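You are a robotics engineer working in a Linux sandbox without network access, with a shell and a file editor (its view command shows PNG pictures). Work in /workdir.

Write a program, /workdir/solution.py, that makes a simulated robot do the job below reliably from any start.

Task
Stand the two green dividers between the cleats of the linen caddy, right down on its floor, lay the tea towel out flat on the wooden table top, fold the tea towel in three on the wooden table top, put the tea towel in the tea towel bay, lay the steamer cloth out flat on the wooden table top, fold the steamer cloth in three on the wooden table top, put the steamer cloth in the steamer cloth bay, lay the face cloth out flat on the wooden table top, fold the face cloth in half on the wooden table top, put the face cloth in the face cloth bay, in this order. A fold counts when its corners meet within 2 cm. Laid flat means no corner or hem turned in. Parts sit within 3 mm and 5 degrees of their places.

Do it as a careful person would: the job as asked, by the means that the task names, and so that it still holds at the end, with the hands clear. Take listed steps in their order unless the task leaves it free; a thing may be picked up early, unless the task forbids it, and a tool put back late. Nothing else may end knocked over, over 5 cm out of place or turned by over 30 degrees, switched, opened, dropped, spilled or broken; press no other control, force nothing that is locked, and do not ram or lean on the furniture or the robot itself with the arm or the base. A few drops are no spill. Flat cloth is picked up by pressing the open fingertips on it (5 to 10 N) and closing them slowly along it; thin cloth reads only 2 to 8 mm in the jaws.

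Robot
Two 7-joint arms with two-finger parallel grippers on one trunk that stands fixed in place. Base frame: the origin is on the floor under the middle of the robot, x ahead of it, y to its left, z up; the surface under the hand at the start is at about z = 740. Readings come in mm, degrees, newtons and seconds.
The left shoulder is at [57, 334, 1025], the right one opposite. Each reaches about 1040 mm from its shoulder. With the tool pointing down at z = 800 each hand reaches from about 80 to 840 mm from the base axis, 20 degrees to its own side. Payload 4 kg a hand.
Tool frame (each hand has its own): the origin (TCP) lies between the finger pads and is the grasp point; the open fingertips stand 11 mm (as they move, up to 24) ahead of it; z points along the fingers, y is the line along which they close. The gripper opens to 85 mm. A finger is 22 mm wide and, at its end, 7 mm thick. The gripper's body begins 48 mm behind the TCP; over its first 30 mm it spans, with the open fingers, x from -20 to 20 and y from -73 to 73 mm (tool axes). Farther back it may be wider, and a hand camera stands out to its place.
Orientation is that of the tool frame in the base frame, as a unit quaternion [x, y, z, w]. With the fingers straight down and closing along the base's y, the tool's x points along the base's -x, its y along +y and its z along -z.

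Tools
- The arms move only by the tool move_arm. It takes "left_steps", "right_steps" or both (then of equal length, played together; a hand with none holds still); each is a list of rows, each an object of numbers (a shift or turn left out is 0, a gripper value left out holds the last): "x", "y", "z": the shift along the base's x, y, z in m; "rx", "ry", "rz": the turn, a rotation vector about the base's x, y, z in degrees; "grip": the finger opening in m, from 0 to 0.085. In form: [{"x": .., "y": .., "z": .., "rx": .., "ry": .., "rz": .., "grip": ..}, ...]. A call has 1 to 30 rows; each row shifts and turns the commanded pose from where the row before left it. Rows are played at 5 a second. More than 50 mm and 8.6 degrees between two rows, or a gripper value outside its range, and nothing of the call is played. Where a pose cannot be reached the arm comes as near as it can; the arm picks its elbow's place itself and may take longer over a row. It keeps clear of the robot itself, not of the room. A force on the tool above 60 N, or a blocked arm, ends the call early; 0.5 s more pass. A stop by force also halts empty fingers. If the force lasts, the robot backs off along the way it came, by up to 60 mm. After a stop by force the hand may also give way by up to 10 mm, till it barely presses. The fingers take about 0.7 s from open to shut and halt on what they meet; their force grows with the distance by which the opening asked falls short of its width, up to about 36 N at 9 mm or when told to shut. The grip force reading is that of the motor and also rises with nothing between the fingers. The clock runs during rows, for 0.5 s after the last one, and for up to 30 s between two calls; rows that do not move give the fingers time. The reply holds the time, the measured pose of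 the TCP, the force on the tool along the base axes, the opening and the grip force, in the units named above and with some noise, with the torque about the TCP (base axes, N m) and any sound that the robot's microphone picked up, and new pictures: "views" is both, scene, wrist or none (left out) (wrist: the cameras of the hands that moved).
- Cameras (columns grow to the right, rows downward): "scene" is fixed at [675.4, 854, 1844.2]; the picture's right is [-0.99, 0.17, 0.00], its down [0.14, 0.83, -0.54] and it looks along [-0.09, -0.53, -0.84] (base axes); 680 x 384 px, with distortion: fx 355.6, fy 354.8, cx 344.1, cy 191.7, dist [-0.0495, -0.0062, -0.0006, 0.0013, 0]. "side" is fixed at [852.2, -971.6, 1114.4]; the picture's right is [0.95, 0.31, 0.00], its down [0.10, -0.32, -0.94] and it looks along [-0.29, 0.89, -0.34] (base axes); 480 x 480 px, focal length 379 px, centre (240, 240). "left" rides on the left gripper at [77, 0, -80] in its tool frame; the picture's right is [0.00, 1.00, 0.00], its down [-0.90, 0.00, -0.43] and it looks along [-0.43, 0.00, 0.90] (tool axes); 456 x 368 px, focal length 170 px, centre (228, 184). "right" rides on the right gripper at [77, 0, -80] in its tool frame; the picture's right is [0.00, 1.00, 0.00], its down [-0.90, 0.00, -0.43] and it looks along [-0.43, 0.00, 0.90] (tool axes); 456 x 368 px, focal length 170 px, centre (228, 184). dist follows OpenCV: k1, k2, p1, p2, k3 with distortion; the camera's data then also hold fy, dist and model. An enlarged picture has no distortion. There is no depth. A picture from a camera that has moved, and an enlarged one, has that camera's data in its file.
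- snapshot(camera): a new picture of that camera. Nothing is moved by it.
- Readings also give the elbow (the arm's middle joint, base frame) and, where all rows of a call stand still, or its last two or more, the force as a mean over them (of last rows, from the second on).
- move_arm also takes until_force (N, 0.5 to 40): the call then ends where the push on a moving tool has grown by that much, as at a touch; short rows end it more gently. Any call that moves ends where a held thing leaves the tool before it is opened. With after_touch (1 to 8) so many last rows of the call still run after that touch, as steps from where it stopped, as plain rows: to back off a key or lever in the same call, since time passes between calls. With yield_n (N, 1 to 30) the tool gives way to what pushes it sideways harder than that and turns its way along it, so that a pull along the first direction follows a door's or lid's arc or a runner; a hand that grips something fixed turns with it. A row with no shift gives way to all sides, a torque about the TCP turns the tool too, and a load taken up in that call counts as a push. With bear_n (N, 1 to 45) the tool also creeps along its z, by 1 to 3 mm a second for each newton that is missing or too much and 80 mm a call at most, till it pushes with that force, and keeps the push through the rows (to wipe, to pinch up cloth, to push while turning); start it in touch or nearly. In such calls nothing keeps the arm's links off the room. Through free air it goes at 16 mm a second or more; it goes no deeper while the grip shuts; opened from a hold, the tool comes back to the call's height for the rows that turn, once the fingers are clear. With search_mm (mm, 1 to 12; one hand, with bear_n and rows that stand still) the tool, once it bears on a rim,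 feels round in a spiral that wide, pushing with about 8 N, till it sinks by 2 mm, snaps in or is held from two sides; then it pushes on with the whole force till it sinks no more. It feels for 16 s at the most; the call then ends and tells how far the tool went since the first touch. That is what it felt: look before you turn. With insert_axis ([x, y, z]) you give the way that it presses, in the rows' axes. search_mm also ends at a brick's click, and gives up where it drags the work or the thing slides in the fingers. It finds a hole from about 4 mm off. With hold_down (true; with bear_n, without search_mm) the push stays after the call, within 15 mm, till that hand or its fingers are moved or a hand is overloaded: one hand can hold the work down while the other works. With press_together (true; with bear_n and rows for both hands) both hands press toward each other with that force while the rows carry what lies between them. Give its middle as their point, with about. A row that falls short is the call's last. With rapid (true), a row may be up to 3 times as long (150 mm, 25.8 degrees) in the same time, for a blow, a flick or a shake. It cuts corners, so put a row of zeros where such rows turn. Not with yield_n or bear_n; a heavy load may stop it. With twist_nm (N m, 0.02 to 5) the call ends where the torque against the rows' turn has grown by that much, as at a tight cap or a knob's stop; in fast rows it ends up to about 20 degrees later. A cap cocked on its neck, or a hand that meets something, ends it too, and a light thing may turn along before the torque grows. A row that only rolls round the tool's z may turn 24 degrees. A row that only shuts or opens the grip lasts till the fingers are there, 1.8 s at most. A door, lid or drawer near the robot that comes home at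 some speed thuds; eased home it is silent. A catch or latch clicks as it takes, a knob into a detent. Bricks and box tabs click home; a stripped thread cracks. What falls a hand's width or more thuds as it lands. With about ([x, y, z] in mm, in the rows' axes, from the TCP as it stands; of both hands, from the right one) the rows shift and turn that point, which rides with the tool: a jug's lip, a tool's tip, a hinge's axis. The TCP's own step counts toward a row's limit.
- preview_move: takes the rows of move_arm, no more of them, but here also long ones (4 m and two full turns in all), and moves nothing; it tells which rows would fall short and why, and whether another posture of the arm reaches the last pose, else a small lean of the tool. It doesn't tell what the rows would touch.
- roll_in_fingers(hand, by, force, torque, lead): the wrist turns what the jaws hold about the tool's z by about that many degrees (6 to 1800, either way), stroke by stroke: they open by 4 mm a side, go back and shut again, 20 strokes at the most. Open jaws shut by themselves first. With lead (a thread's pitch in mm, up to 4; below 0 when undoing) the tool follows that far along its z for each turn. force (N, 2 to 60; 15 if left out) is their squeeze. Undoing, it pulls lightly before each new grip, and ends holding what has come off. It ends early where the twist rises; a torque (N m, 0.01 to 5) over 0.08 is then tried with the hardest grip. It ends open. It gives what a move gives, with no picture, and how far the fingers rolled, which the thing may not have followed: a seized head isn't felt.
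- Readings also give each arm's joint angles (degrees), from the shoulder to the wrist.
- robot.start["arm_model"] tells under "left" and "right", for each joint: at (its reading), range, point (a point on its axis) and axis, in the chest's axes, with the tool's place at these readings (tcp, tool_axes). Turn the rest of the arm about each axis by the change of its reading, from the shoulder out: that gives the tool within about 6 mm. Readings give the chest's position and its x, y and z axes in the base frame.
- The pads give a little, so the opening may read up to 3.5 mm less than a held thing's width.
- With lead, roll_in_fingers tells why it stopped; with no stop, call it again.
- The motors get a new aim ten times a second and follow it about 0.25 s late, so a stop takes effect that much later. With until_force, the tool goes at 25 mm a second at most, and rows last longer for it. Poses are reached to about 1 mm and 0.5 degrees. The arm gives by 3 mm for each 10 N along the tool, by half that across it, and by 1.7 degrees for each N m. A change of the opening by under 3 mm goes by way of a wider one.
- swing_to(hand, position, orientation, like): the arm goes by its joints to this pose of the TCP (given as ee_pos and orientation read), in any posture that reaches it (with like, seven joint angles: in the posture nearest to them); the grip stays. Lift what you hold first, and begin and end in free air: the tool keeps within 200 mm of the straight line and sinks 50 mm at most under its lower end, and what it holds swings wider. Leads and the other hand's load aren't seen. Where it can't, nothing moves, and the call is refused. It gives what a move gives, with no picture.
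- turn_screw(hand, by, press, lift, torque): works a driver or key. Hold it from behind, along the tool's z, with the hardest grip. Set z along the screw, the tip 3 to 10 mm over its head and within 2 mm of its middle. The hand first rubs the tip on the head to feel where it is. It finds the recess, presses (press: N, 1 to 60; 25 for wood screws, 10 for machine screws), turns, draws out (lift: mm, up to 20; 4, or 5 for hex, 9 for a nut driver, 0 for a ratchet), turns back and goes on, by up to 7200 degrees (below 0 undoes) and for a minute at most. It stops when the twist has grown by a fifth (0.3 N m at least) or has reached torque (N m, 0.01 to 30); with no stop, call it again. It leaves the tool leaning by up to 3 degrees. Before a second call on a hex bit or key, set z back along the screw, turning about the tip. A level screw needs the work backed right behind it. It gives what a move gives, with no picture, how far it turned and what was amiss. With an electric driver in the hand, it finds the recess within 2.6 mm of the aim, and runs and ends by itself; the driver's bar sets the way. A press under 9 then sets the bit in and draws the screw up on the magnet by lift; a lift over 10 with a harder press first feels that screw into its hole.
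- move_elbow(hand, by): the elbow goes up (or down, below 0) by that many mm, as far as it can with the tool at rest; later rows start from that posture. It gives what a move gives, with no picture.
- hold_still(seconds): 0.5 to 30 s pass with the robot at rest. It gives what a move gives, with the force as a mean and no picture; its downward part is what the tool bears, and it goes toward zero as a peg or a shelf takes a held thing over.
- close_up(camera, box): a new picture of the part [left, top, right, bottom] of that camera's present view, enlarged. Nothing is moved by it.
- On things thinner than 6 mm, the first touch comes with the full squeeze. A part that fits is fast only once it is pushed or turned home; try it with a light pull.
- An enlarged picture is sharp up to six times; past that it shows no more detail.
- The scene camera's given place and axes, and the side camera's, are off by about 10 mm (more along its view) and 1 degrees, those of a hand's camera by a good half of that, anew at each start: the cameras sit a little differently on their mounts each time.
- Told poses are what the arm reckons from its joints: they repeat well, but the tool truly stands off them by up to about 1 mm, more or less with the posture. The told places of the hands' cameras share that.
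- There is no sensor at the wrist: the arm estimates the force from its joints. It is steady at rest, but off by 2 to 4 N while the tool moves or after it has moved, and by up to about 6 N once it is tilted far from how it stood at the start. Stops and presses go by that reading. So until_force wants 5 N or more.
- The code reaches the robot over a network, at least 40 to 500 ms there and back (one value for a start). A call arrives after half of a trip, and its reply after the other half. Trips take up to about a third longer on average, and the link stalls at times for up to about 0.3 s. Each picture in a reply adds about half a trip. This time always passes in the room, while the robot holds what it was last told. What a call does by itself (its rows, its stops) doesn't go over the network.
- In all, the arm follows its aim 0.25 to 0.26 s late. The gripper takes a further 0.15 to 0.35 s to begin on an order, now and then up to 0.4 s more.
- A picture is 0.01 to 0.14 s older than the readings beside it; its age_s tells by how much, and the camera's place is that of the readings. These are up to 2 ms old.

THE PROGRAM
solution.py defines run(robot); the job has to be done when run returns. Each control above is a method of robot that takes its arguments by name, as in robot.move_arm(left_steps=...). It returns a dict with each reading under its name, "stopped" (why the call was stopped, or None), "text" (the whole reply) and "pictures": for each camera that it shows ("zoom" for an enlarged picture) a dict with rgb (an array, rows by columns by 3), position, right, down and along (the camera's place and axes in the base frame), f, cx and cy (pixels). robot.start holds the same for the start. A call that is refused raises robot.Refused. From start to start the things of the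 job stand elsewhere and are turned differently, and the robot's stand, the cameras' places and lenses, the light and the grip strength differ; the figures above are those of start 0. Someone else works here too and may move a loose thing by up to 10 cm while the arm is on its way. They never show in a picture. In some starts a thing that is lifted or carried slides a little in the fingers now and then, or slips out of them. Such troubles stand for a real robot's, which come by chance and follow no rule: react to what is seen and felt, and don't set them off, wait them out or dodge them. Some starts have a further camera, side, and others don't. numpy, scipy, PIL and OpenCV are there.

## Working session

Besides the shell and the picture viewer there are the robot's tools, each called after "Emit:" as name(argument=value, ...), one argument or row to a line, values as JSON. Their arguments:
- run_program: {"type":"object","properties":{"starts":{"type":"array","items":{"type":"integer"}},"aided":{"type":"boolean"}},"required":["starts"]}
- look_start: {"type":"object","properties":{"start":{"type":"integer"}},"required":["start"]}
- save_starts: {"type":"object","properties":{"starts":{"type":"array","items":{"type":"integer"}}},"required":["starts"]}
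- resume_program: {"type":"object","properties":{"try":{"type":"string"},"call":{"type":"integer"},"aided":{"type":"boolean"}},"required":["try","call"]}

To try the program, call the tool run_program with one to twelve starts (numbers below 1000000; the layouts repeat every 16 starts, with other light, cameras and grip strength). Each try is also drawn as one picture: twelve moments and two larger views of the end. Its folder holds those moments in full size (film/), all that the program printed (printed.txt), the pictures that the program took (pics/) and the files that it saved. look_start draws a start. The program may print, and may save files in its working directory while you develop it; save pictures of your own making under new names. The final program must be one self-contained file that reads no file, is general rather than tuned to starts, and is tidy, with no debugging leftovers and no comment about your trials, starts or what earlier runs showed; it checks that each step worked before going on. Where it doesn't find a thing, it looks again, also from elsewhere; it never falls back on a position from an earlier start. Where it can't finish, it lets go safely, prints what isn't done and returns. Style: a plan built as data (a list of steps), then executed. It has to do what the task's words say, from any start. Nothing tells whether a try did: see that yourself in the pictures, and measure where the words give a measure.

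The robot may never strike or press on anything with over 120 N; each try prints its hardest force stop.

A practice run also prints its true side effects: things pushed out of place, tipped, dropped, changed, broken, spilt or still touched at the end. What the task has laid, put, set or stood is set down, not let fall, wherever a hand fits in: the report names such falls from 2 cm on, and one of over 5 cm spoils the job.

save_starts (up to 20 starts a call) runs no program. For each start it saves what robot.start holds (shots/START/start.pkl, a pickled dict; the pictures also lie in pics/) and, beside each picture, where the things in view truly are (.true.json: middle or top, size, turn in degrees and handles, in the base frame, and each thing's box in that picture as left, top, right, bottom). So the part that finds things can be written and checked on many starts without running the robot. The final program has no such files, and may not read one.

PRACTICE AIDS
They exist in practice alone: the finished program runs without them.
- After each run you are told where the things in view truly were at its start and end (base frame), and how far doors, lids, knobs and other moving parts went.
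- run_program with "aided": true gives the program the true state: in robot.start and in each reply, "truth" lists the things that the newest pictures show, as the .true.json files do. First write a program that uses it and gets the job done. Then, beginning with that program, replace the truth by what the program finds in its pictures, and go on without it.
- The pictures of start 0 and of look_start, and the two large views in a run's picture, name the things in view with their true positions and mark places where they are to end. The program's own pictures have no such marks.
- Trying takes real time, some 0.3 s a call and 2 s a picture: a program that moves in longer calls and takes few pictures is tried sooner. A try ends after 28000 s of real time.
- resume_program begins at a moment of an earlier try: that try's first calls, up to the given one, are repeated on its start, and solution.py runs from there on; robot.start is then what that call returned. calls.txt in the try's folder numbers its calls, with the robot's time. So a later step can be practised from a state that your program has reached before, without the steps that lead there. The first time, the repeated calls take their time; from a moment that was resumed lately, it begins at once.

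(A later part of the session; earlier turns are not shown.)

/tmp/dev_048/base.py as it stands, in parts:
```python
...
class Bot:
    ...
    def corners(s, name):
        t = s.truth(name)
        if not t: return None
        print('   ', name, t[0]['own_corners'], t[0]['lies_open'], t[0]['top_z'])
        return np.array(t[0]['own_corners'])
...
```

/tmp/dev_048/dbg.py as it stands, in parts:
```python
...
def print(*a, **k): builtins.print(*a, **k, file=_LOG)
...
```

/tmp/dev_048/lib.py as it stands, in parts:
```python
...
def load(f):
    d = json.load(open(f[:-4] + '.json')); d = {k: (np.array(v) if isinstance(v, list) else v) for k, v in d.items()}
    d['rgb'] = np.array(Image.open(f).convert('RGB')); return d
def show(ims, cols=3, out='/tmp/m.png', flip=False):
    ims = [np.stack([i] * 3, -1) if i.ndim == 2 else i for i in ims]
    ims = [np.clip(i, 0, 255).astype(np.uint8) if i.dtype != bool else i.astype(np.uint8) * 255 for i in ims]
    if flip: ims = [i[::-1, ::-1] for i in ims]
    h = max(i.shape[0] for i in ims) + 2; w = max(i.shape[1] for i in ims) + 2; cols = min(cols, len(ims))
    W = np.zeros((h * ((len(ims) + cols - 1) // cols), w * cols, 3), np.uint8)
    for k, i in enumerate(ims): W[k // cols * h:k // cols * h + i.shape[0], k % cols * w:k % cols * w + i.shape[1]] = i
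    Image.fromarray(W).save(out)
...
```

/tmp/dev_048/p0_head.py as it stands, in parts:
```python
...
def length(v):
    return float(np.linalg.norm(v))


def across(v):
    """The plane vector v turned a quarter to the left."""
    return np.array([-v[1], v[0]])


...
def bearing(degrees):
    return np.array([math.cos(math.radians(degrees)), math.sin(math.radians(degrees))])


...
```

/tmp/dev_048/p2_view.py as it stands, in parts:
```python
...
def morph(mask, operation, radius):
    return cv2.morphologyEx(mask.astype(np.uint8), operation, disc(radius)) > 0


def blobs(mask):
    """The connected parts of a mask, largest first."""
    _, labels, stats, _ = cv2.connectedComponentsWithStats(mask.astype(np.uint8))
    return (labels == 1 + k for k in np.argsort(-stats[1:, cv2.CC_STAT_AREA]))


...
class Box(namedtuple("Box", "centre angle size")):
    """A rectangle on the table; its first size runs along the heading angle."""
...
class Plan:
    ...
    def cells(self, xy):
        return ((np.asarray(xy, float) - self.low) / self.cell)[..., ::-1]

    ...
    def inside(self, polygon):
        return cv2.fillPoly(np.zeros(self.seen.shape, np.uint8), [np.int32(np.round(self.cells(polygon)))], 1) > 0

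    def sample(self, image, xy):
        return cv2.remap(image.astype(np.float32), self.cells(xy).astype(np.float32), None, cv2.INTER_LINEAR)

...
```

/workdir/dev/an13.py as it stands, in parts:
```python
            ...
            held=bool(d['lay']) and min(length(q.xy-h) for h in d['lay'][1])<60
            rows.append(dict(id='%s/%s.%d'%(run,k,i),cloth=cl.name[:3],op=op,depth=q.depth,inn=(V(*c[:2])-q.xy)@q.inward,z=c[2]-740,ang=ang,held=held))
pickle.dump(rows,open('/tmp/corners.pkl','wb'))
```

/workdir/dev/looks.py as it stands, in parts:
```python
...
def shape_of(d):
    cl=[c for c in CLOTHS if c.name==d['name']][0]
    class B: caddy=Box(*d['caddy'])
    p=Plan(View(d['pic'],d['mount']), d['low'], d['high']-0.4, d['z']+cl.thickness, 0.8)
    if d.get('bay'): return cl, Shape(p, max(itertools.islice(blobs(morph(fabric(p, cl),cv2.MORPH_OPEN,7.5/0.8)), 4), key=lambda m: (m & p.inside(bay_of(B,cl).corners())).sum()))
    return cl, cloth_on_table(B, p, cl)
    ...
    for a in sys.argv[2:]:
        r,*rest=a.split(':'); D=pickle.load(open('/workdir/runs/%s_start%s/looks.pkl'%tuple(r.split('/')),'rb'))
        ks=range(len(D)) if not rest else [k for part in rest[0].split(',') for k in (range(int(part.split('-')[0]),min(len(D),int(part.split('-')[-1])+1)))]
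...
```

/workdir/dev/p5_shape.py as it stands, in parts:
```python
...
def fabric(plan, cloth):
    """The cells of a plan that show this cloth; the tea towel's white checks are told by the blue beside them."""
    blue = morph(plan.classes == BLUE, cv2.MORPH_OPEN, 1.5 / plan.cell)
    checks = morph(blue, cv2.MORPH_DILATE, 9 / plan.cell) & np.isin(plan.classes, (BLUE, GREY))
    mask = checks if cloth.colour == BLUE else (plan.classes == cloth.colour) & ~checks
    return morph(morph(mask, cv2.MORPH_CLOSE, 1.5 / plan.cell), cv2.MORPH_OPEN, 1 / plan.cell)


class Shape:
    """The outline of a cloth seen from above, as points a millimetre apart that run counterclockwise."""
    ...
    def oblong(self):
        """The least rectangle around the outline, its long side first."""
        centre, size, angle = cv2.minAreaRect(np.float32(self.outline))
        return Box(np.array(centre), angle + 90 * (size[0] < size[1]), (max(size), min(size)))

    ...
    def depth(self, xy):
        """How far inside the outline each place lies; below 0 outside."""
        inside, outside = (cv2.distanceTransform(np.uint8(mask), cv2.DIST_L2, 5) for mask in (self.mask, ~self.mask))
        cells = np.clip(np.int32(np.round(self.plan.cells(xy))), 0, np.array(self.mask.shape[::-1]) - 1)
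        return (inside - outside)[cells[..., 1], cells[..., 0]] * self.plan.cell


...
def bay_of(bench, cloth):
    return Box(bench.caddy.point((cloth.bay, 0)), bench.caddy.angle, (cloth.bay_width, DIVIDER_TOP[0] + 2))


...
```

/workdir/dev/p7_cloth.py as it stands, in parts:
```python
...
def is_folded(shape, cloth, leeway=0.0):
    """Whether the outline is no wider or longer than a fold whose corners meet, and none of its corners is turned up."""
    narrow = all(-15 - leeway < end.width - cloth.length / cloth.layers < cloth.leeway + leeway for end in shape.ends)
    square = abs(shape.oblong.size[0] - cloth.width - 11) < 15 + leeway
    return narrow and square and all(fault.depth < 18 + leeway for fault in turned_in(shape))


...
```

View /tmp/m.png

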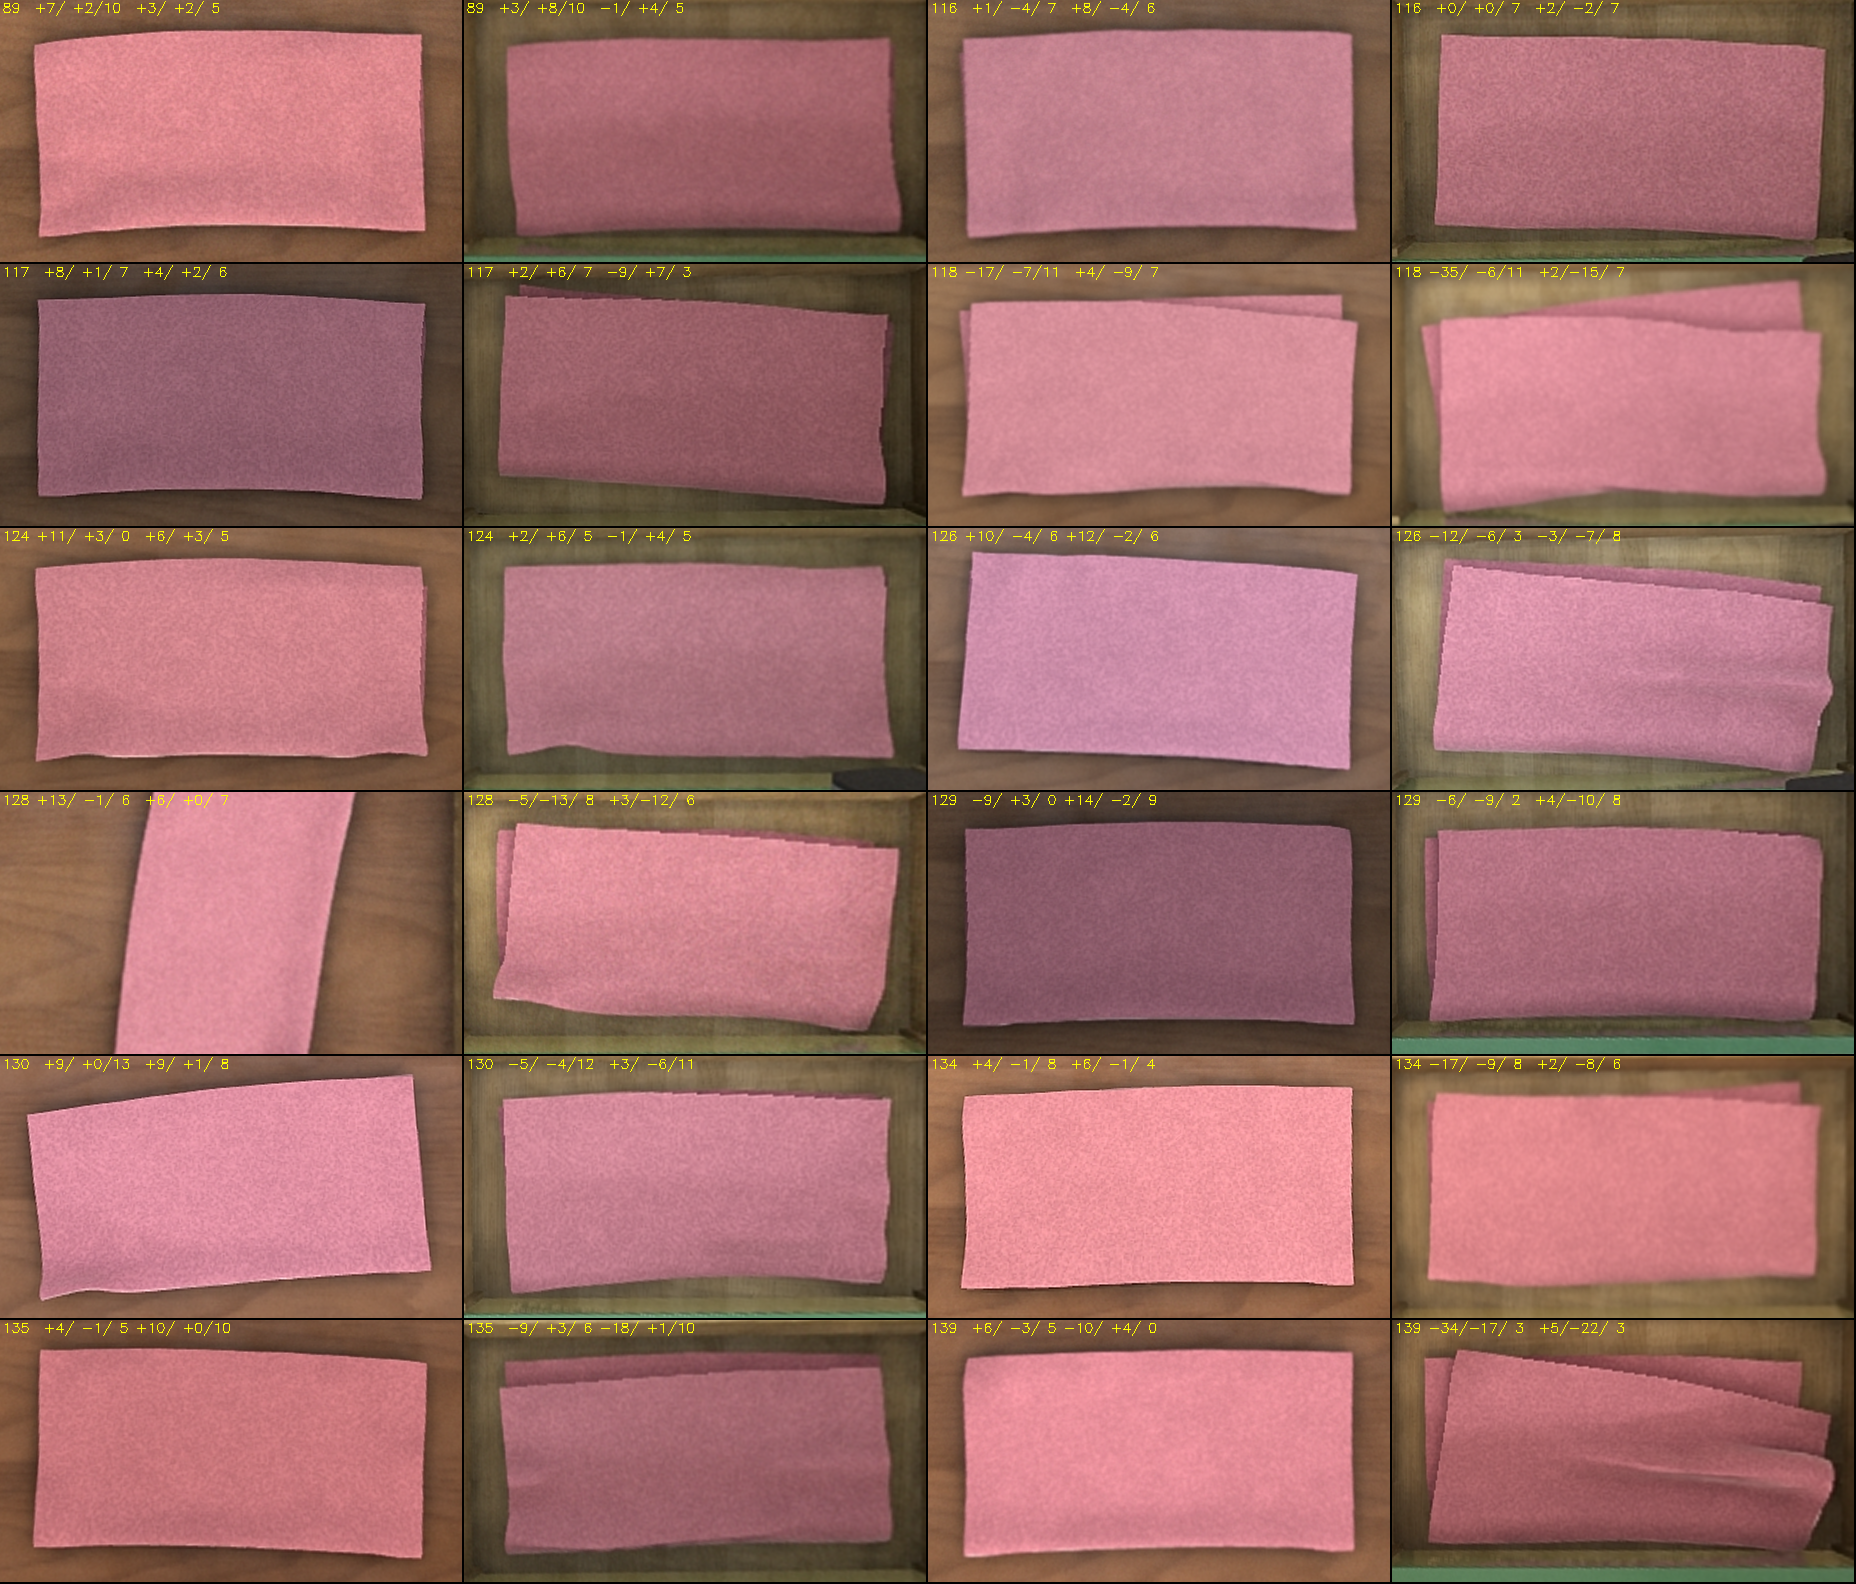

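```bash
cd /workdir; cat > dev/an21.py <<'EOF'
exec(open('/workdir/dev/looks.py').read().split("if __name__")[0])
def ledge(shape, corner, along, inward):
    runs, steps = np.arange(20.0, 60.0, 2.0)[:, None], np.arange(60.0)[:, None]
    rim = corner + runs * along
    rim += (shape.depth(rim[:, None] + steps * inward) > 0).argmax(1)[:, None] * inward
    lines = np.array(list(itertools.product(range(6, 45), np.arange(-0.1, 0.21, 0.05))))
    widths = lines[:, :1] - lines[:, 1:] * runs.T
    light = cv2.GaussianBlur(np.log(shape.plan.rgb.sum(-1) + 10.0), (0, 0), 1.0)
    inner, outer = (shape.plan.sample(light, rim + (widths + side)[..., None] * inward) for side in (1.7, -1.7))
    contrast = np.median((inner - outer) * (widths > 5), 1)
    return lines[contrast.argmax(), 0], contrast.max()
def errs(d,way):
    c=np.array(d['truth']['own_corners']); sd=[length((c[j]-c[j-1])[:2]) for j in range(4)]; j=int(sd[0]>sd[1]); out=[]
    for a,b in ((c[j],c[j-1]),(c[j+2],c[j+1])):
        if a[2]<b[2]: a,b=b,a
        out.append((b[:2]@across(way),'%+3d/%+3d/%2d'%((a-b)[:2]@way,(a-b)[:2]@across(way),a[2]-b[2])))
    return [o for _,o in sorted(out)]
for run in sys.argv[1:]:
  for f in sorted(glob.glob('/workdir/runs/%s_start*/looks.pkl'%run)):
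    D=pickle.load(open(f,'rb')); k=f.split('start')[1].split('/')[0]
    for i,d in enumerate(D):
        if d['name']=='face cloth' and d.get('bay') and d['step']=='stow' and d['truth']:
            for e in (D[i-1],d):
                cl,s=shape_of(e); w=across(bearing(s.oblong.angle)); w=w*np.sign((np.array(e['truth']['own_corners'])[:,:2].mean(0)-s.centre)@w)
                out=[]
                for side,er in zip((-1,1),errs(e,w)):
                    al=side*across(w); corner=s.oblong.centre+al*s.oblong.size[0]/2+w*s.oblong.size[1]/2
                    out.append('%s hem %2d (%.3f) side %2d (%.3f)'%(er,*ledge(s,corner,-al,-w),*ledge(s,corner,-w,-al)))
                print(run,k,'bay' if e is d else 'tab',' | '.join(out),'len %.0f'%s.oblong.size[0],[round(x.width) for x in s.ends])
EOF
python3 dev/an21.py 043 044 045 048 049
```

```text
043 50 tab  +5/ +0/ 8 hem 11 (0.020) side 11 (0.023) |  +5/ -1/ 7 hem 18 (0.022) side 32 (0.023) len 253 [129, 131]
043 50 bay -10/ -1/ 2 hem 11 (0.308) side  8 (0.067) | -10/ -1/ 7 hem 11 (0.278) side 34 (0.020) len 263 [95, 124]
043 62 tab +11/ +0/ 0 hem 20 (0.032) side 33 (0.014) |  +9/ +0/10 hem  9 (0.021) side 14 (0.019) len 253 [129, 130]
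043 62 bay  +6/ +8/ 4 hem 11 (0.028) side 36 (0.018) | -12/+10/10 hem 12 (0.333) side 15 (0.016) len 254 [111, 123]
043 65 tab  +4/ -2/ 5 hem 43 (0.019) side 27 (0.023) |  +6/ -1/ 5 hem 13 (0.016) side  7 (0.021) len 253 [127, 130]
043 65 bay -15/-11/ 5 hem 18 (0.380) side 22 (0.024) |  +1/-10/ 5 hem 34 (0.023) side  7 (0.281) len 257 [118, 128]
043 67 tab  +7/ -3/ 6 hem 29 (0.018) side  8 (0.029) |  +5/ -1/ 7 hem 24 (0.024) side 16 (0.022) len 253 [129, 131]
043 67 bay  -6/ -5/ 3 hem  6 (0.159) side  9 (0.037) |  +3/ -5/ 7 hem 24 (0.018) side 35 (0.025) len 255 [123, 123]
043 68 tab  +2/ +0/14 hem 14 (0.014) side 34 (0.012) | +10/ -2/ 6 hem 21 (0.017) side 11 (0.018) len 255 [128, 130]
043 68 bay  +0/ +2/16 hem 34 (0.017) side 19 (0.019) |  +1/ +0/ 8 hem 36 (0.012) side 42 (0.018) len 252 [106, 125]
043 71 tab  +8/ -1/ 5 hem 32 (0.022) side 27 (0.020) |  +5/ -1/11 hem 10 (0.022) side 22 (0.011) len 255 [130, 130]
043 71 bay  -6/ -2/ 5 hem 14 (0.022) side 25 (0.025) |  -1/ -3/ 9 hem 36 (0.021) side 30 (0.013) len 255 [115, 124]
043 77 tab  +7/ +0/ 6 hem 14 (0.017) side  8 (0.026) |  +8/ -1/ 6 hem 10 (0.018) side 35 (0.027) len 254 [120, 130]
043 77 bay -10/ -1/11 hem  8 (0.260) side 27 (0.043) |  +4/ -7/ 6 hem 18 (0.018) side 38 (0.019) len 265 [105, 123]
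044 80 tab +11/ -3/ 0 hem  8 (0.029) side 34 (0.018) | -19/ +3/ 6 hem 11 (0.050) side  8 (0.100) len 254 [125, 131]
044 80 bay -15/-14/ 3 hem 12 (0.402) side  8 (0.054) |  +7/-13/ 3 hem 16 (0.039) side 15 (0.328) len 261 [100, 125]
044 83 tab  +4/ -5/ 6 hem 35 (0.021) side 20 (0.015) |  +7/ -5/14 hem 44 (0.015) side 12 (0.014) len 257 [120, 124]
044 83 bay  +3/ -1/ 8 hem  6 (0.019) side 11 (0.021) |  -1/ -4/14 hem 10 (0.013) side 13 (0.009) len 253 [98, 119]
044 86 tab  +5/ +4/ 3 hem 34 (0.026) side 43 (0.017) |  +2/ +1/ 9 hem 15 (0.013) side 34 (0.018) len 254 [126, 129]
044 86 bay  +3/ +7/ 4 hem 34 (0.023) side 32 (0.022) | +19/ +3/19 hem  8 (0.029) side 18 (0.029) len 203 [105, 108]
044 86 tab +13/ +1/ 2 hem 19 (0.026) side 30 (0.020) | +10/ +3/ 9 hem 32 (0.031) side 27 (0.021) len 255 [128, 129]
044 86 bay  +4/ +7/ 6 hem  8 (0.045) side  8 (0.027) | +14/-11/ 1 hem 18 (0.375) side 36 (0.021) len 256 [103, 126]
044 89 tab  +7/ +2/10 hem 13 (0.025) side 44 (0.018) |  +3/ +2/ 5 hem 21 (0.024) side 33 (0.021) len 254 [130, 130]
044 89 bay  +3/ +8/10 hem  8 (0.016) side  6 (0.022) |  -1/ +4/ 5 hem  7 (0.020) side 27 (0.019) len 252 [106, 126]
048 116 tab  +1/ -4/ 7 hem 21 (0.012) side 38 (0.011) |  +8/ -4/ 6 hem  8 (0.019) side 12 (0.013) len 256 [131, 131]
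048 116 bay  +0/ +0/ 7 hem 38 (0.024) side 16 (0.023) |  +2/ -2/ 7 hem 32 (0.018) side 10 (0.029) len 251 [101, 124]
048 117 tab  +8/ +1/ 7 hem 41 (0.025) side 40 (0.020) |  +4/ +2/ 6 hem  9 (0.034) side 34 (0.026) len 252 [129, 130]
048 117 bay  +2/ +6/ 7 hem 33 (0.021) side  7 (0.047) |  -9/ +7/ 3 hem  6 (0.387) side 34 (0.017) len 257 [124, 124]
048 118 tab -17/ -7/11 hem 16 (0.198) side 44 (0.014) |  +4/ -9/ 7 hem 14 (0.013) side  6 (0.186) len 259 [127, 130]
048 118 bay -35/ -6/11 hem 35 (0.204) side 40 (0.016) |  +2/-15/ 7 hem 11 (0.014) side 13 (0.206) len 256 [117, 125]
048 124 tab +11/ +3/ 0 hem 17 (0.036) side 39 (0.022) |  +6/ +3/ 5 hem  7 (0.030) side 35 (0.021) len 255 [124, 128]
048 124 bay  +2/ +6/ 5 hem 13 (0.031) side 14 (0.017) |  -1/ +4/ 5 hem  9 (0.028) side 34 (0.019) len 253 [118, 123]
048 126 tab +10/ -4/ 6 hem 14 (0.018) side  9 (0.026) | +12/ -2/ 6 hem 19 (0.015) side 34 (0.021) len 256 [130, 130]
048 126 bay -12/ -6/ 3 hem 12 (0.305) side  9 (0.055) |  -3/ -7/ 8 hem  6 (0.302) side  7 (0.070) len 258 [89, 124]
049 128 tab +13/ -1/ 6 hem 14 (0.024) side 10 (0.018) |  +6/ +0/ 7 hem 44 (0.015) side 30 (0.019) len 258 [123, 131]
049 128 bay  -5/-13/ 8 hem  8 (0.145) side  7 (0.040) |  +3/-12/ 6 hem 41 (0.021) side 14 (0.276) len 261 [117, 123]
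049 129 tab  -9/ +3/ 0 hem  7 (0.021) side 34 (0.025) | +14/ -2/ 9 hem 36 (0.022) side 38 (0.023) len 255 [130, 131]
049 129 bay  -6/ -9/ 2 hem  9 (0.016) side 11 (0.037) |  +4/-10/ 8 hem 34 (0.025) side 12 (0.324) len 258 [122, 124]
049 130 tab  +9/ +0/13 hem 43 (0.015) side 36 (0.028) |  +9/ +1/ 8 hem 13 (0.020) side 39 (0.026) len 255 [123, 129]
049 130 bay  -5/ -4/12 hem 12 (0.019) side 37 (0.029) |  +3/ -6/11 hem 12 (0.017) side 11 (0.028) len 253 [123, 127]
049 134 tab  +4/ -1/ 8 hem 36 (0.021) side 33 (0.016) |  +6/ -1/ 4 hem 41 (0.020) side 44 (0.021) len 256 [126, 129]
049 134 bay -17/ -9/ 8 hem 18 (0.222) side  6 (0.042) |  +2/ -8/ 6 hem 38 (0.013) side  7 (0.014) len 258 [123, 126]
049 135 tab  +4/ -1/ 5 hem 11 (0.020) side  9 (0.023) | +10/ +0/10 hem 16 (0.022) side 25 (0.020) len 253 [130, 130]
049 135 bay  -9/ +3/ 6 hem  6 (0.324) side  7 (0.030) | -18/ +1/10 hem 16 (0.323) side 39 (0.020) len 252 [123, 125]
049 139 tab  +6/ -3/ 5 hem 13 (0.022) side 10 (0.018) | -10/ +4/ 0 hem 16 (0.022) side 34 (0.020) len 255 [131, 131]
049 139 bay -34/-17/ 3 hem 32 (0.291) side 10 (0.033) |  +5/-22/ 3 hem 16 (0.026) side 20 (0.340) len 268 [123, 126]
```

```bash
cd /workdir; cat > dev/an22.py <<'EOF'
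exec(open('/workdir/dev/looks.py').read().split("if __name__")[0])
PAL=np.array([(150,90,40),(220,200,90),(0,200,0),(0,0,255),(255,100,160),(200,200,200),(0,0,0)],np.uint8)
ims=[]
for a in sys.argv[2:]:
    r,i=a.split('.'); d=pickle.load(open('/workdir/runs/%s_start%s/looks.pkl'%tuple(r.split('/')),'rb'))
    if i=='f': i=[k for k,e in enumerate(d) if e.get('bay') and e['name']=='face cloth'][0]
    d=d[int(i)]
    cl,s=shape_of(d); im=s.plan.rgb.copy(); im=np.uint8(np.clip(im*(170/np.percentile(im,90)),0,255))
    for q in s.plan.cells(s.outline).astype(int): im[q[1],q[0]]=(255,255,0)
    ims+=[cv2.resize(np.ascontiguousarray(x[::-1,::-1]),None,fx=.75,fy=.75,interpolation=cv2.INTER_AREA) for x in (im,PAL[s.plan.classes])]
    cv2.putText(ims[-2],a+' %s'%[round(e.width) for e in s.ends],(2,12),0,0.45,(255,255,255))
show(ims,int(sys.argv[1]))
EOF
python3 dev/an22.py 4 048/116.f 048/126.f 043/50.f 044/83.f 049/133.21 049/133.22 049/131.33 049/131.34; python3 dev/an19.py 049 | cut -c1-170
```

```text
tea 128 9 tilt 4.0 [6.3, 3.3] ok d 112,122 L 249,250 w-3+3 f0 => d 114,153 L 240,255 w-4+24 f17 -> d 109,131 L 240,249 w-3+5 f16
ste 128 19 tilt 2.0 [7.0, 5.5] ok d 73,83 L 254,241 w+0+8 f0 => d 77,83 L 253,238 w+0+0 f0
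fac 128 27 tilt 8.0 [7.0, 7.8] ok d 6,14 L 247,249 w+2+10 f0 => d 13,14 L 247,248 w-3+3 f7
tea 129 7 tilt 2.0 [6.7, 8.9] ok d 111,117 L 248,253 w+2+3 f0 => d 121,120 L 256,249 w-1+0 f0
ste 129 17 tilt 4.0 [5.9, 8.1] ok d 71,83 L 253,247 w+3+6 f0 => d 78,84 L 254,248 w-6+1 f0
fac 129 28 tilt 8.0 [7.8, 7.0] ok d 15,10 L 246,247 w+9+10 f0 => d 11,12 L 247,247 w+1+3 f8
tea 130 15 tilt 4.0 [8.2, 7.5] ok d 115,115 L 249,254 w+2+4 f0 => d 136,131 L 245,249 w+5+9 f0 -> d 129,129 L 247,249 w+3+4 f0
ste 130 25 tilt 2.0 [7.5, 3.7] ok d 82,71 L 241,248 w+1+6 f0 => d 79,66 L 245,254 w+0+1 f0
fac 130 41 tilt 8.0 [6.8, 8.2] ok d 9,9 L 246,247 w+3+8 f0 => d 7,7 L 248,247 w+3+6 f0
tea 131 10 tilt 2.0 [3.2, 8.4] ok d 114,137 L 243,253 w+3+12 f0 => d 138,143 L 247,246 w+16+20 f0 -> d 136,129 L 248,244 w+10+14 f8 -> d 122,129 L 245,244 w+1+8 f12
ste 131 32 tilt 4.0 [8.8, 6.4] NO d 83,39 L 127,154 w-2+1 f0 => d 73,60 L 253,238 w+4+15 f13 -> d 70,103 L 253,232 w+19+24 f0 -> d 71,88 L 253,220 w+3+6 f13
tea 132 11 tilt 4.0 [6.8, 5.7] ok d 118,121 L 243,246 w+0+1 f0 => d 132,115 L 254,244 w+1+10 f0 -> d 127,115 L 255,243 w+2+6 f10
ste 132 31 tilt 2.0 [7.5, 6.0] ok d 78,71 L 252,236 w+4+4 f0 => d 84,76 L 255,237 w+0+4 f0
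tea 133 21 tilt 2.0 [4.8, 3.8] NO d 118,124 L 251,242 w-1+0 f0 => d 136,122 L 253,235 w+7+15 f9 -> d 135,122 L 254,236 w+7+22 f9 -> d 115,119 L 255,234 w+6+9 f0 -> d 115,
tea 134 9 tilt 4.0 [7.0, 11.7] ok d 120,116 L 247,248 w+0+1 f8 => d 128,127 L 248,252 w+4+4 f0
ste 134 17 tilt 2.0 [10.5, 7.0] ok d 80,82 L 244,252 w+3+7 f0 => d 99,78 L 243,255 w+0+14 f9 -> d 99,78 L 243,255 w+0+15 f9 -> d 82,74 L 239,254 w+0+3 f0
fac 134 28 tilt 8.0 [7.4, 11.7] ok d 5,7 L 248,248 w+6+9 f0 => d 20,9 L 247,245 w+3+5 f0
tea 135 8 tilt 2.0 [5.9, 6.3] ok d 116,115 L 239,255 w-2+0 f7 => d 122,117 L 237,258 w-7-3 f0
ste 135 17 tilt 4.0 [8.8, 4.5] ok d 81,81 L 255,245 w+6+6 f0 => d 77,84 L 253,247 w+1+5 f9
fac 135 25 tilt 8.0 [8.4, 9.1] ok d 10,4 L 246,247 w+9+10 f0 => d 19,10 L 247,245 w+2+5 f0
tea 136 19 tilt 4.0 [5.2, 7.2] ok d 120,108 L 252,254 w+0+10 f8 => d 138,119 L 249,251 w+5+13 f7 -> d 129,119 L 251,250 w+5+7 f0
ste 136 36 tilt 2.0 [2.9, 6.5] ok d 75,74 L 245,249 w+1+6 f0 => d 75,49 L 244,256 w-5-2 f0
tea 137 18 tilt 2.0 [7.3, 8.4] ok d 112,118 L 254,242 w+0+3 f0 => d 113,122 L 257,240 w-2-1 f0
ste 137 29 tilt 4.0 [2.4, 7.3] NO d 69,79 L 239,248 w+6+7 f0 => d 68,142 L 220,246 w+1+22 f44
tea 138 14 tilt 4.0 [3.7, 5.5] ok d 115,111 L 249,254 w+4+5 f0 => d 130,129 L 244,254 w+6+8 f15
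ste 138 30 tilt 2.0 [5.5, 6.3] ok d 68,70 L 248,250 w+0+5 f0 => d 83,84 L 247,251 w+0+10 f12 -> d 82,92 L 244,251 w+0+9 f12 -> d 81,90 L 242,252 w-1+8 f10
tea 139 11 tilt 2.0 [6.7, 7.5] ok d 120,113 L 253,244 w+0+5 f10 => d 133,110 L 253,246 w+1+7 f9
ste 139 22 tilt 4.0 [2.3, 7.5] ok d 77,60 L 248,246 w-6-2 f0 => d 86,95 L 241,251 w+2+20 f7 -> d 86,95 L 243,249 w+3+19 f0 -> d 87,75 L 240,252 w+3+3 f9
fac 139 34 tilt 8.0 [6.7, 6.4] NO d 12,8 L 249,248 w+11+11 f0 => d 24,39 L 249,247 w+2+6 f14
```

View /tmp/m.png

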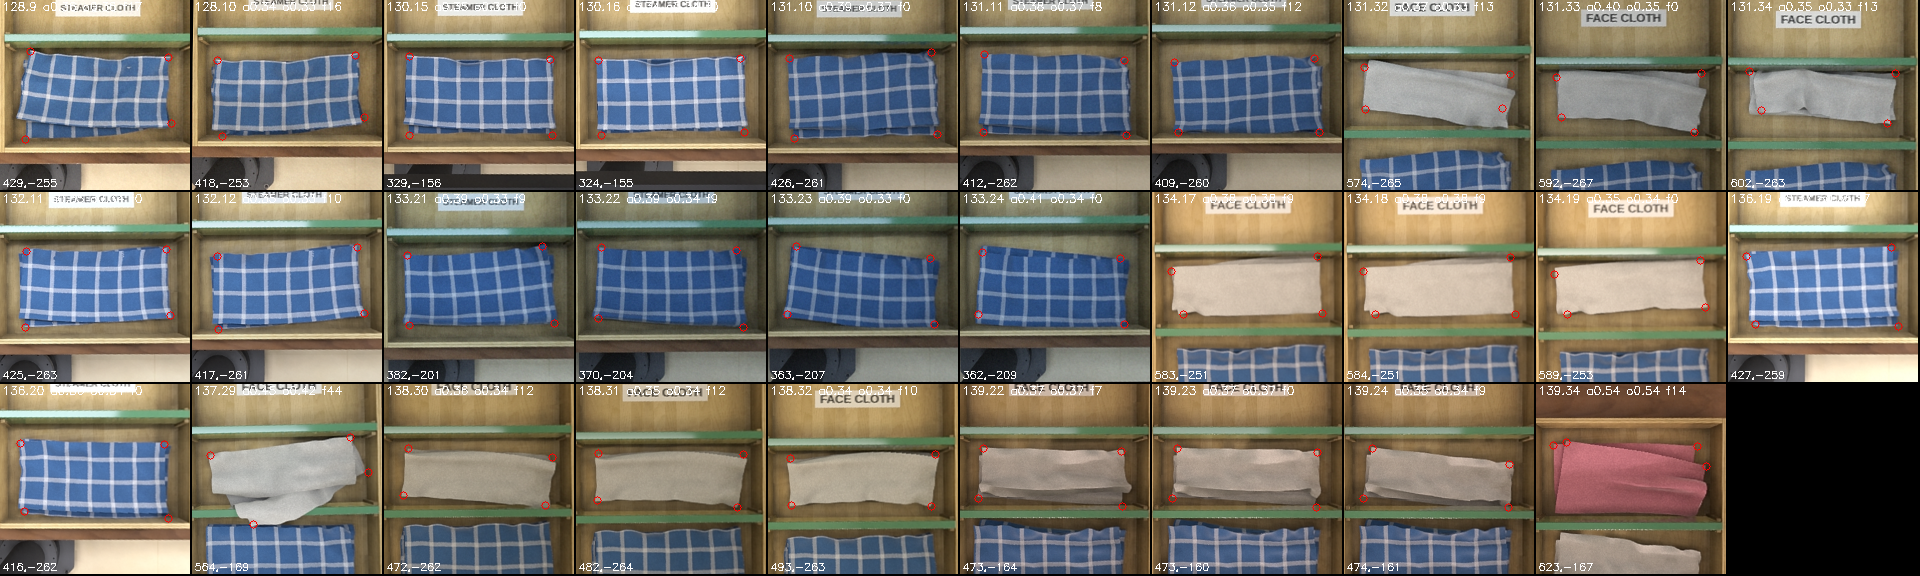

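```bash
cd /workdir; python3 dev/an22.py 4 048/116.f 048/126.f 043/50.f 044/83.f 049/133.21 049/133.22 049/131.33 049/131.34
```

```text
(no output)
```

View /tmp/m.png

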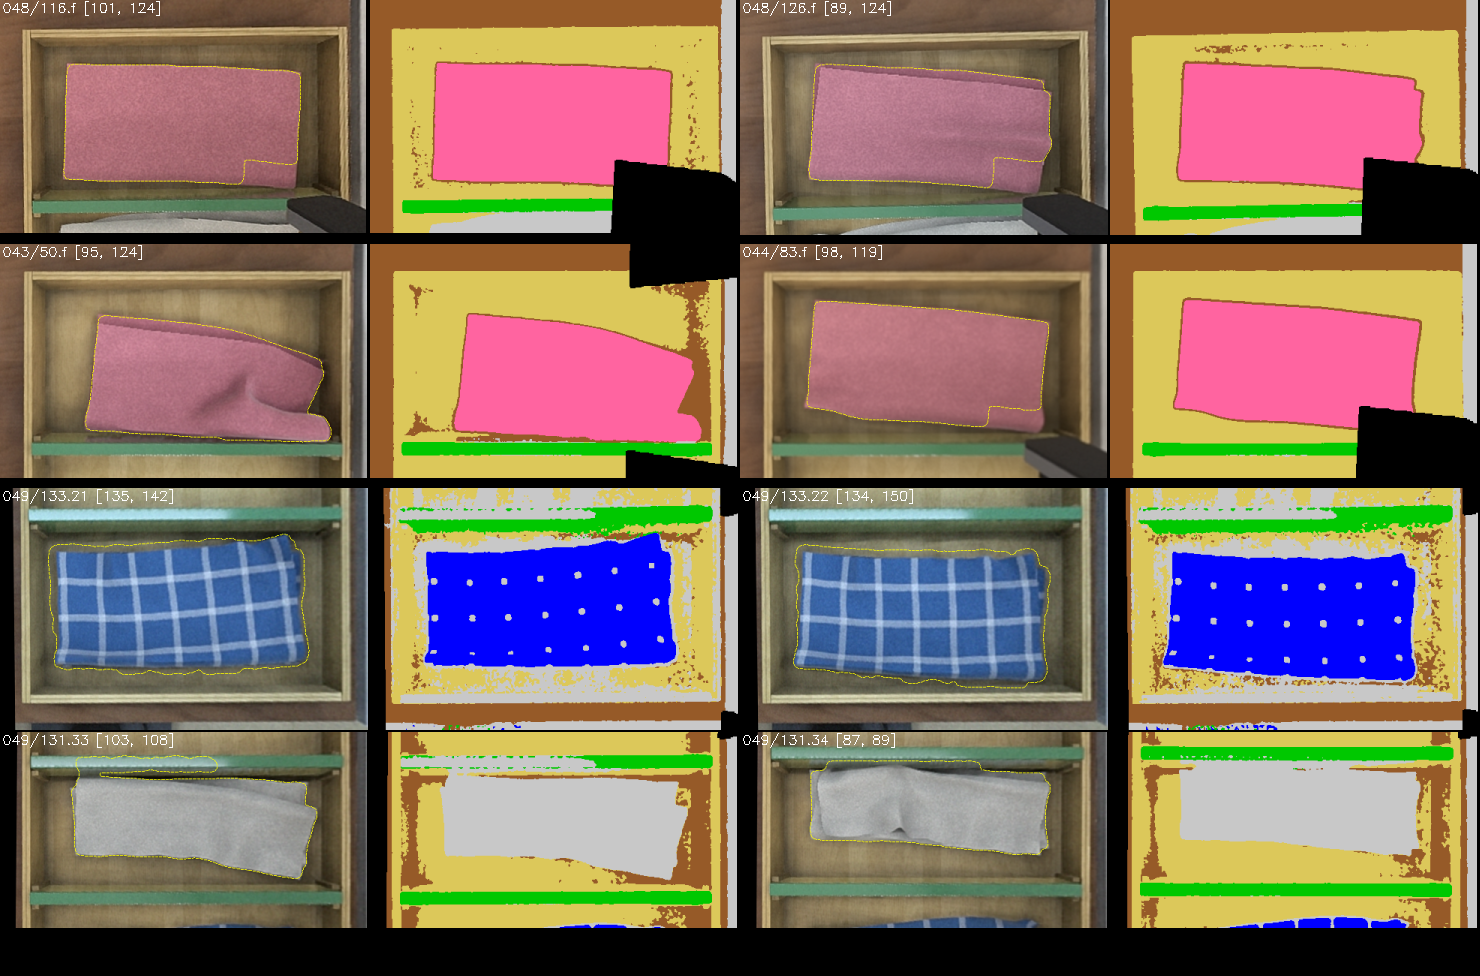

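```bash
cd /workdir; cat > dev/an23.py <<'EOF'
exec(open('/workdir/dev/looks.py').read().split("if __name__")[0])
FR=float(os.environ.get('FR',0.6))
def new_shape(d):
    cl,old=shape_of(d); p=old.plan
    class B: caddy=Box(*d['caddy'])
    bay=bay_of(B,cl); blue=cv2.GaussianBlur(p.rgb[...,2],(0,0),1.0); m=fabric(p,cl)
    m=m&(blue>FR*np.median(blue[m&p.inside(bay.corners())]))
    m=max(itertools.islice(blobs(morph(m,cv2.MORPH_OPEN,7.5/0.8)),4),key=lambda m:(m&p.inside(bay.corners())).sum())
    unseen=(~p.seen&p.inside(bay.corners(-5))).sum()*.64
    return cl,old,Shape(p,m),unseen,bay
ims=[]; n=0
for run in sys.argv[1:]:
  for f in sorted(glob.glob('/workdir/runs/%s_start*/looks.pkl'%run)):
    D=pickle.load(open(f,'rb')); k=f.split('start')[1].split('/')[0]
    for i,d in enumerate(D):
        if d.get('bay') and d['step']=='stow':
            cl,o,s,unseen,bay=new_shape(d); n+=1
            a,b=[np.r_[[e.width for e in x.ends],x.oblong.size[0]] for x in (o,s)]
            if unseen and run=='049': print('UNSEEN',k,i,unseen)
            if np.abs(a-b).max()>2.5:
                print(run,k,i,cl.name,np.round(a),np.round(b),is_folded(o,cl),is_folded(s,cl))
                im=s.plan.rgb.copy(); im=np.uint8(np.clip(im*(170/np.percentile(im,90)),0,255))
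                for x,c in ((o,(255,0,0)),(s,(255,255,0))):
                    for q in x.plan.cells(x.outline).astype(int): im[q[1],q[0]]=c
                im=cv2.resize(np.ascontiguousarray(im[::-1,::-1]),None,fx=.75,fy=.75,interpolation=cv2.INTER_AREA)
                cv2.putText(im,'%s/%s.%d'%(run,k,i),(2,12),0,0.45,(255,255,255)); ims.append(im)
print(n); show(ims[-25:],5)
EOF
python3 dev/an23.py 044 045 048 049
```

```text
044 81 10 tea towel [130. 132. 262.] [124. 126. 261.] True True
044 87 13 tea towel [125. 130. 263.] [122. 124. 263.] True True
044 88 13 steamer cloth [ 61. 115. 249.] [ 51. 111. 248.] False False
048 116 10 tea towel [125. 131. 261.] [115. 125. 261.] True True
048 117 14 tea towel [131. 138. 262.] [122. 137. 261.] True True
048 119 43 steamer cloth [ 99. 109. 265.] [ 82.  97. 261.] False True
048 119 61 steamer cloth [ 81. 127. 259.] [ 80. 102. 258.] False False
048 120 16 tea towel [126. 131. 267.] [125. 125. 263.] True True
048 120 45 steamer cloth [ 85. 106. 253.] [ 85. 102. 253.] False False
048 121 31 steamer cloth [103. 122. 262.] [ 99. 114. 261.] False False
048 121 56 steamer cloth [ 87.  88. 261.] [ 80.  86. 255.] True True
048 122 13 tea towel [149. 152. 263.] [145. 150. 262.] False False
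048 123 22 tea towel [126. 126. 260.] [125. 126. 254.] False False
048 123 29 steamer cloth [104. 106. 264.] [103. 103. 262.] False False
049 128 10 tea towel [123. 132. 261.] [123. 129. 260.] True True
049 130 15 tea towel [132. 136. 260.] [123. 129. 259.] True True
049 130 16 tea towel [130. 132. 258.] [127. 129. 258.] True True
049 131 10 tea towel [143. 147. 262.] [128. 142. 260.] False True
049 131 11 tea towel [137. 141. 263.] [127. 140. 263.] True True
049 131 12 tea towel [128. 135. 263.] [123. 128. 261.] True True
049 131 32 steamer cloth [ 88.  99. 265.] [ 87.  94. 263.] True True
049 131 33 steamer cloth [103. 108. 263.] [ 85. 101. 262.] False False
049 131 34 steamer cloth [ 87.  89. 258.] [ 75.  87. 256.] True True
049 132 11 tea towel [128. 137. 264.] [125. 125. 263.] True True
049 133 21 tea towel [135. 142. 274.] [123. 136. 267.] True True
049 133 22 tea towel [134. 150. 273.] [125. 136. 267.] False True
049 133 23 tea towel [133. 137. 278.] [131. 134. 268.] False True
049 133 24 tea towel [133. 153. 277.] [133. 144. 268.] False False
049 134 9 tea towel [131. 131. 257.] [123. 131. 257.] True True
049 134 18 steamer cloth [ 83.  99. 259.] [ 83.  96. 259.] True True
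049 135 8 tea towel [119. 123. 260.] [118. 119. 261.] True True
049 135 17 steamer cloth [ 85.  88. 263.] [ 80.  87. 262.] True True
049 137 18 tea towel [124. 125. 262.] [120. 123. 260.] True True
049 138 14 tea towel [133. 135. 268.] [123. 133. 266.] True True
049 138 32 steamer cloth [ 82.  92. 262.] [ 82.  89. 262.] True True
049 139 11 tea towel [128. 134. 264.] [122. 125. 262.] True True
049 139 22 steamer cloth [ 86. 104. 265.] [ 85.  93. 264.] False False
049 139 23 steamer cloth [ 86. 103. 257.] [ 85.  91. 256.] False True
049 139 24 steamer cloth [ 87.  87. 258.] [ 73.  84. 256.] True True
92
```

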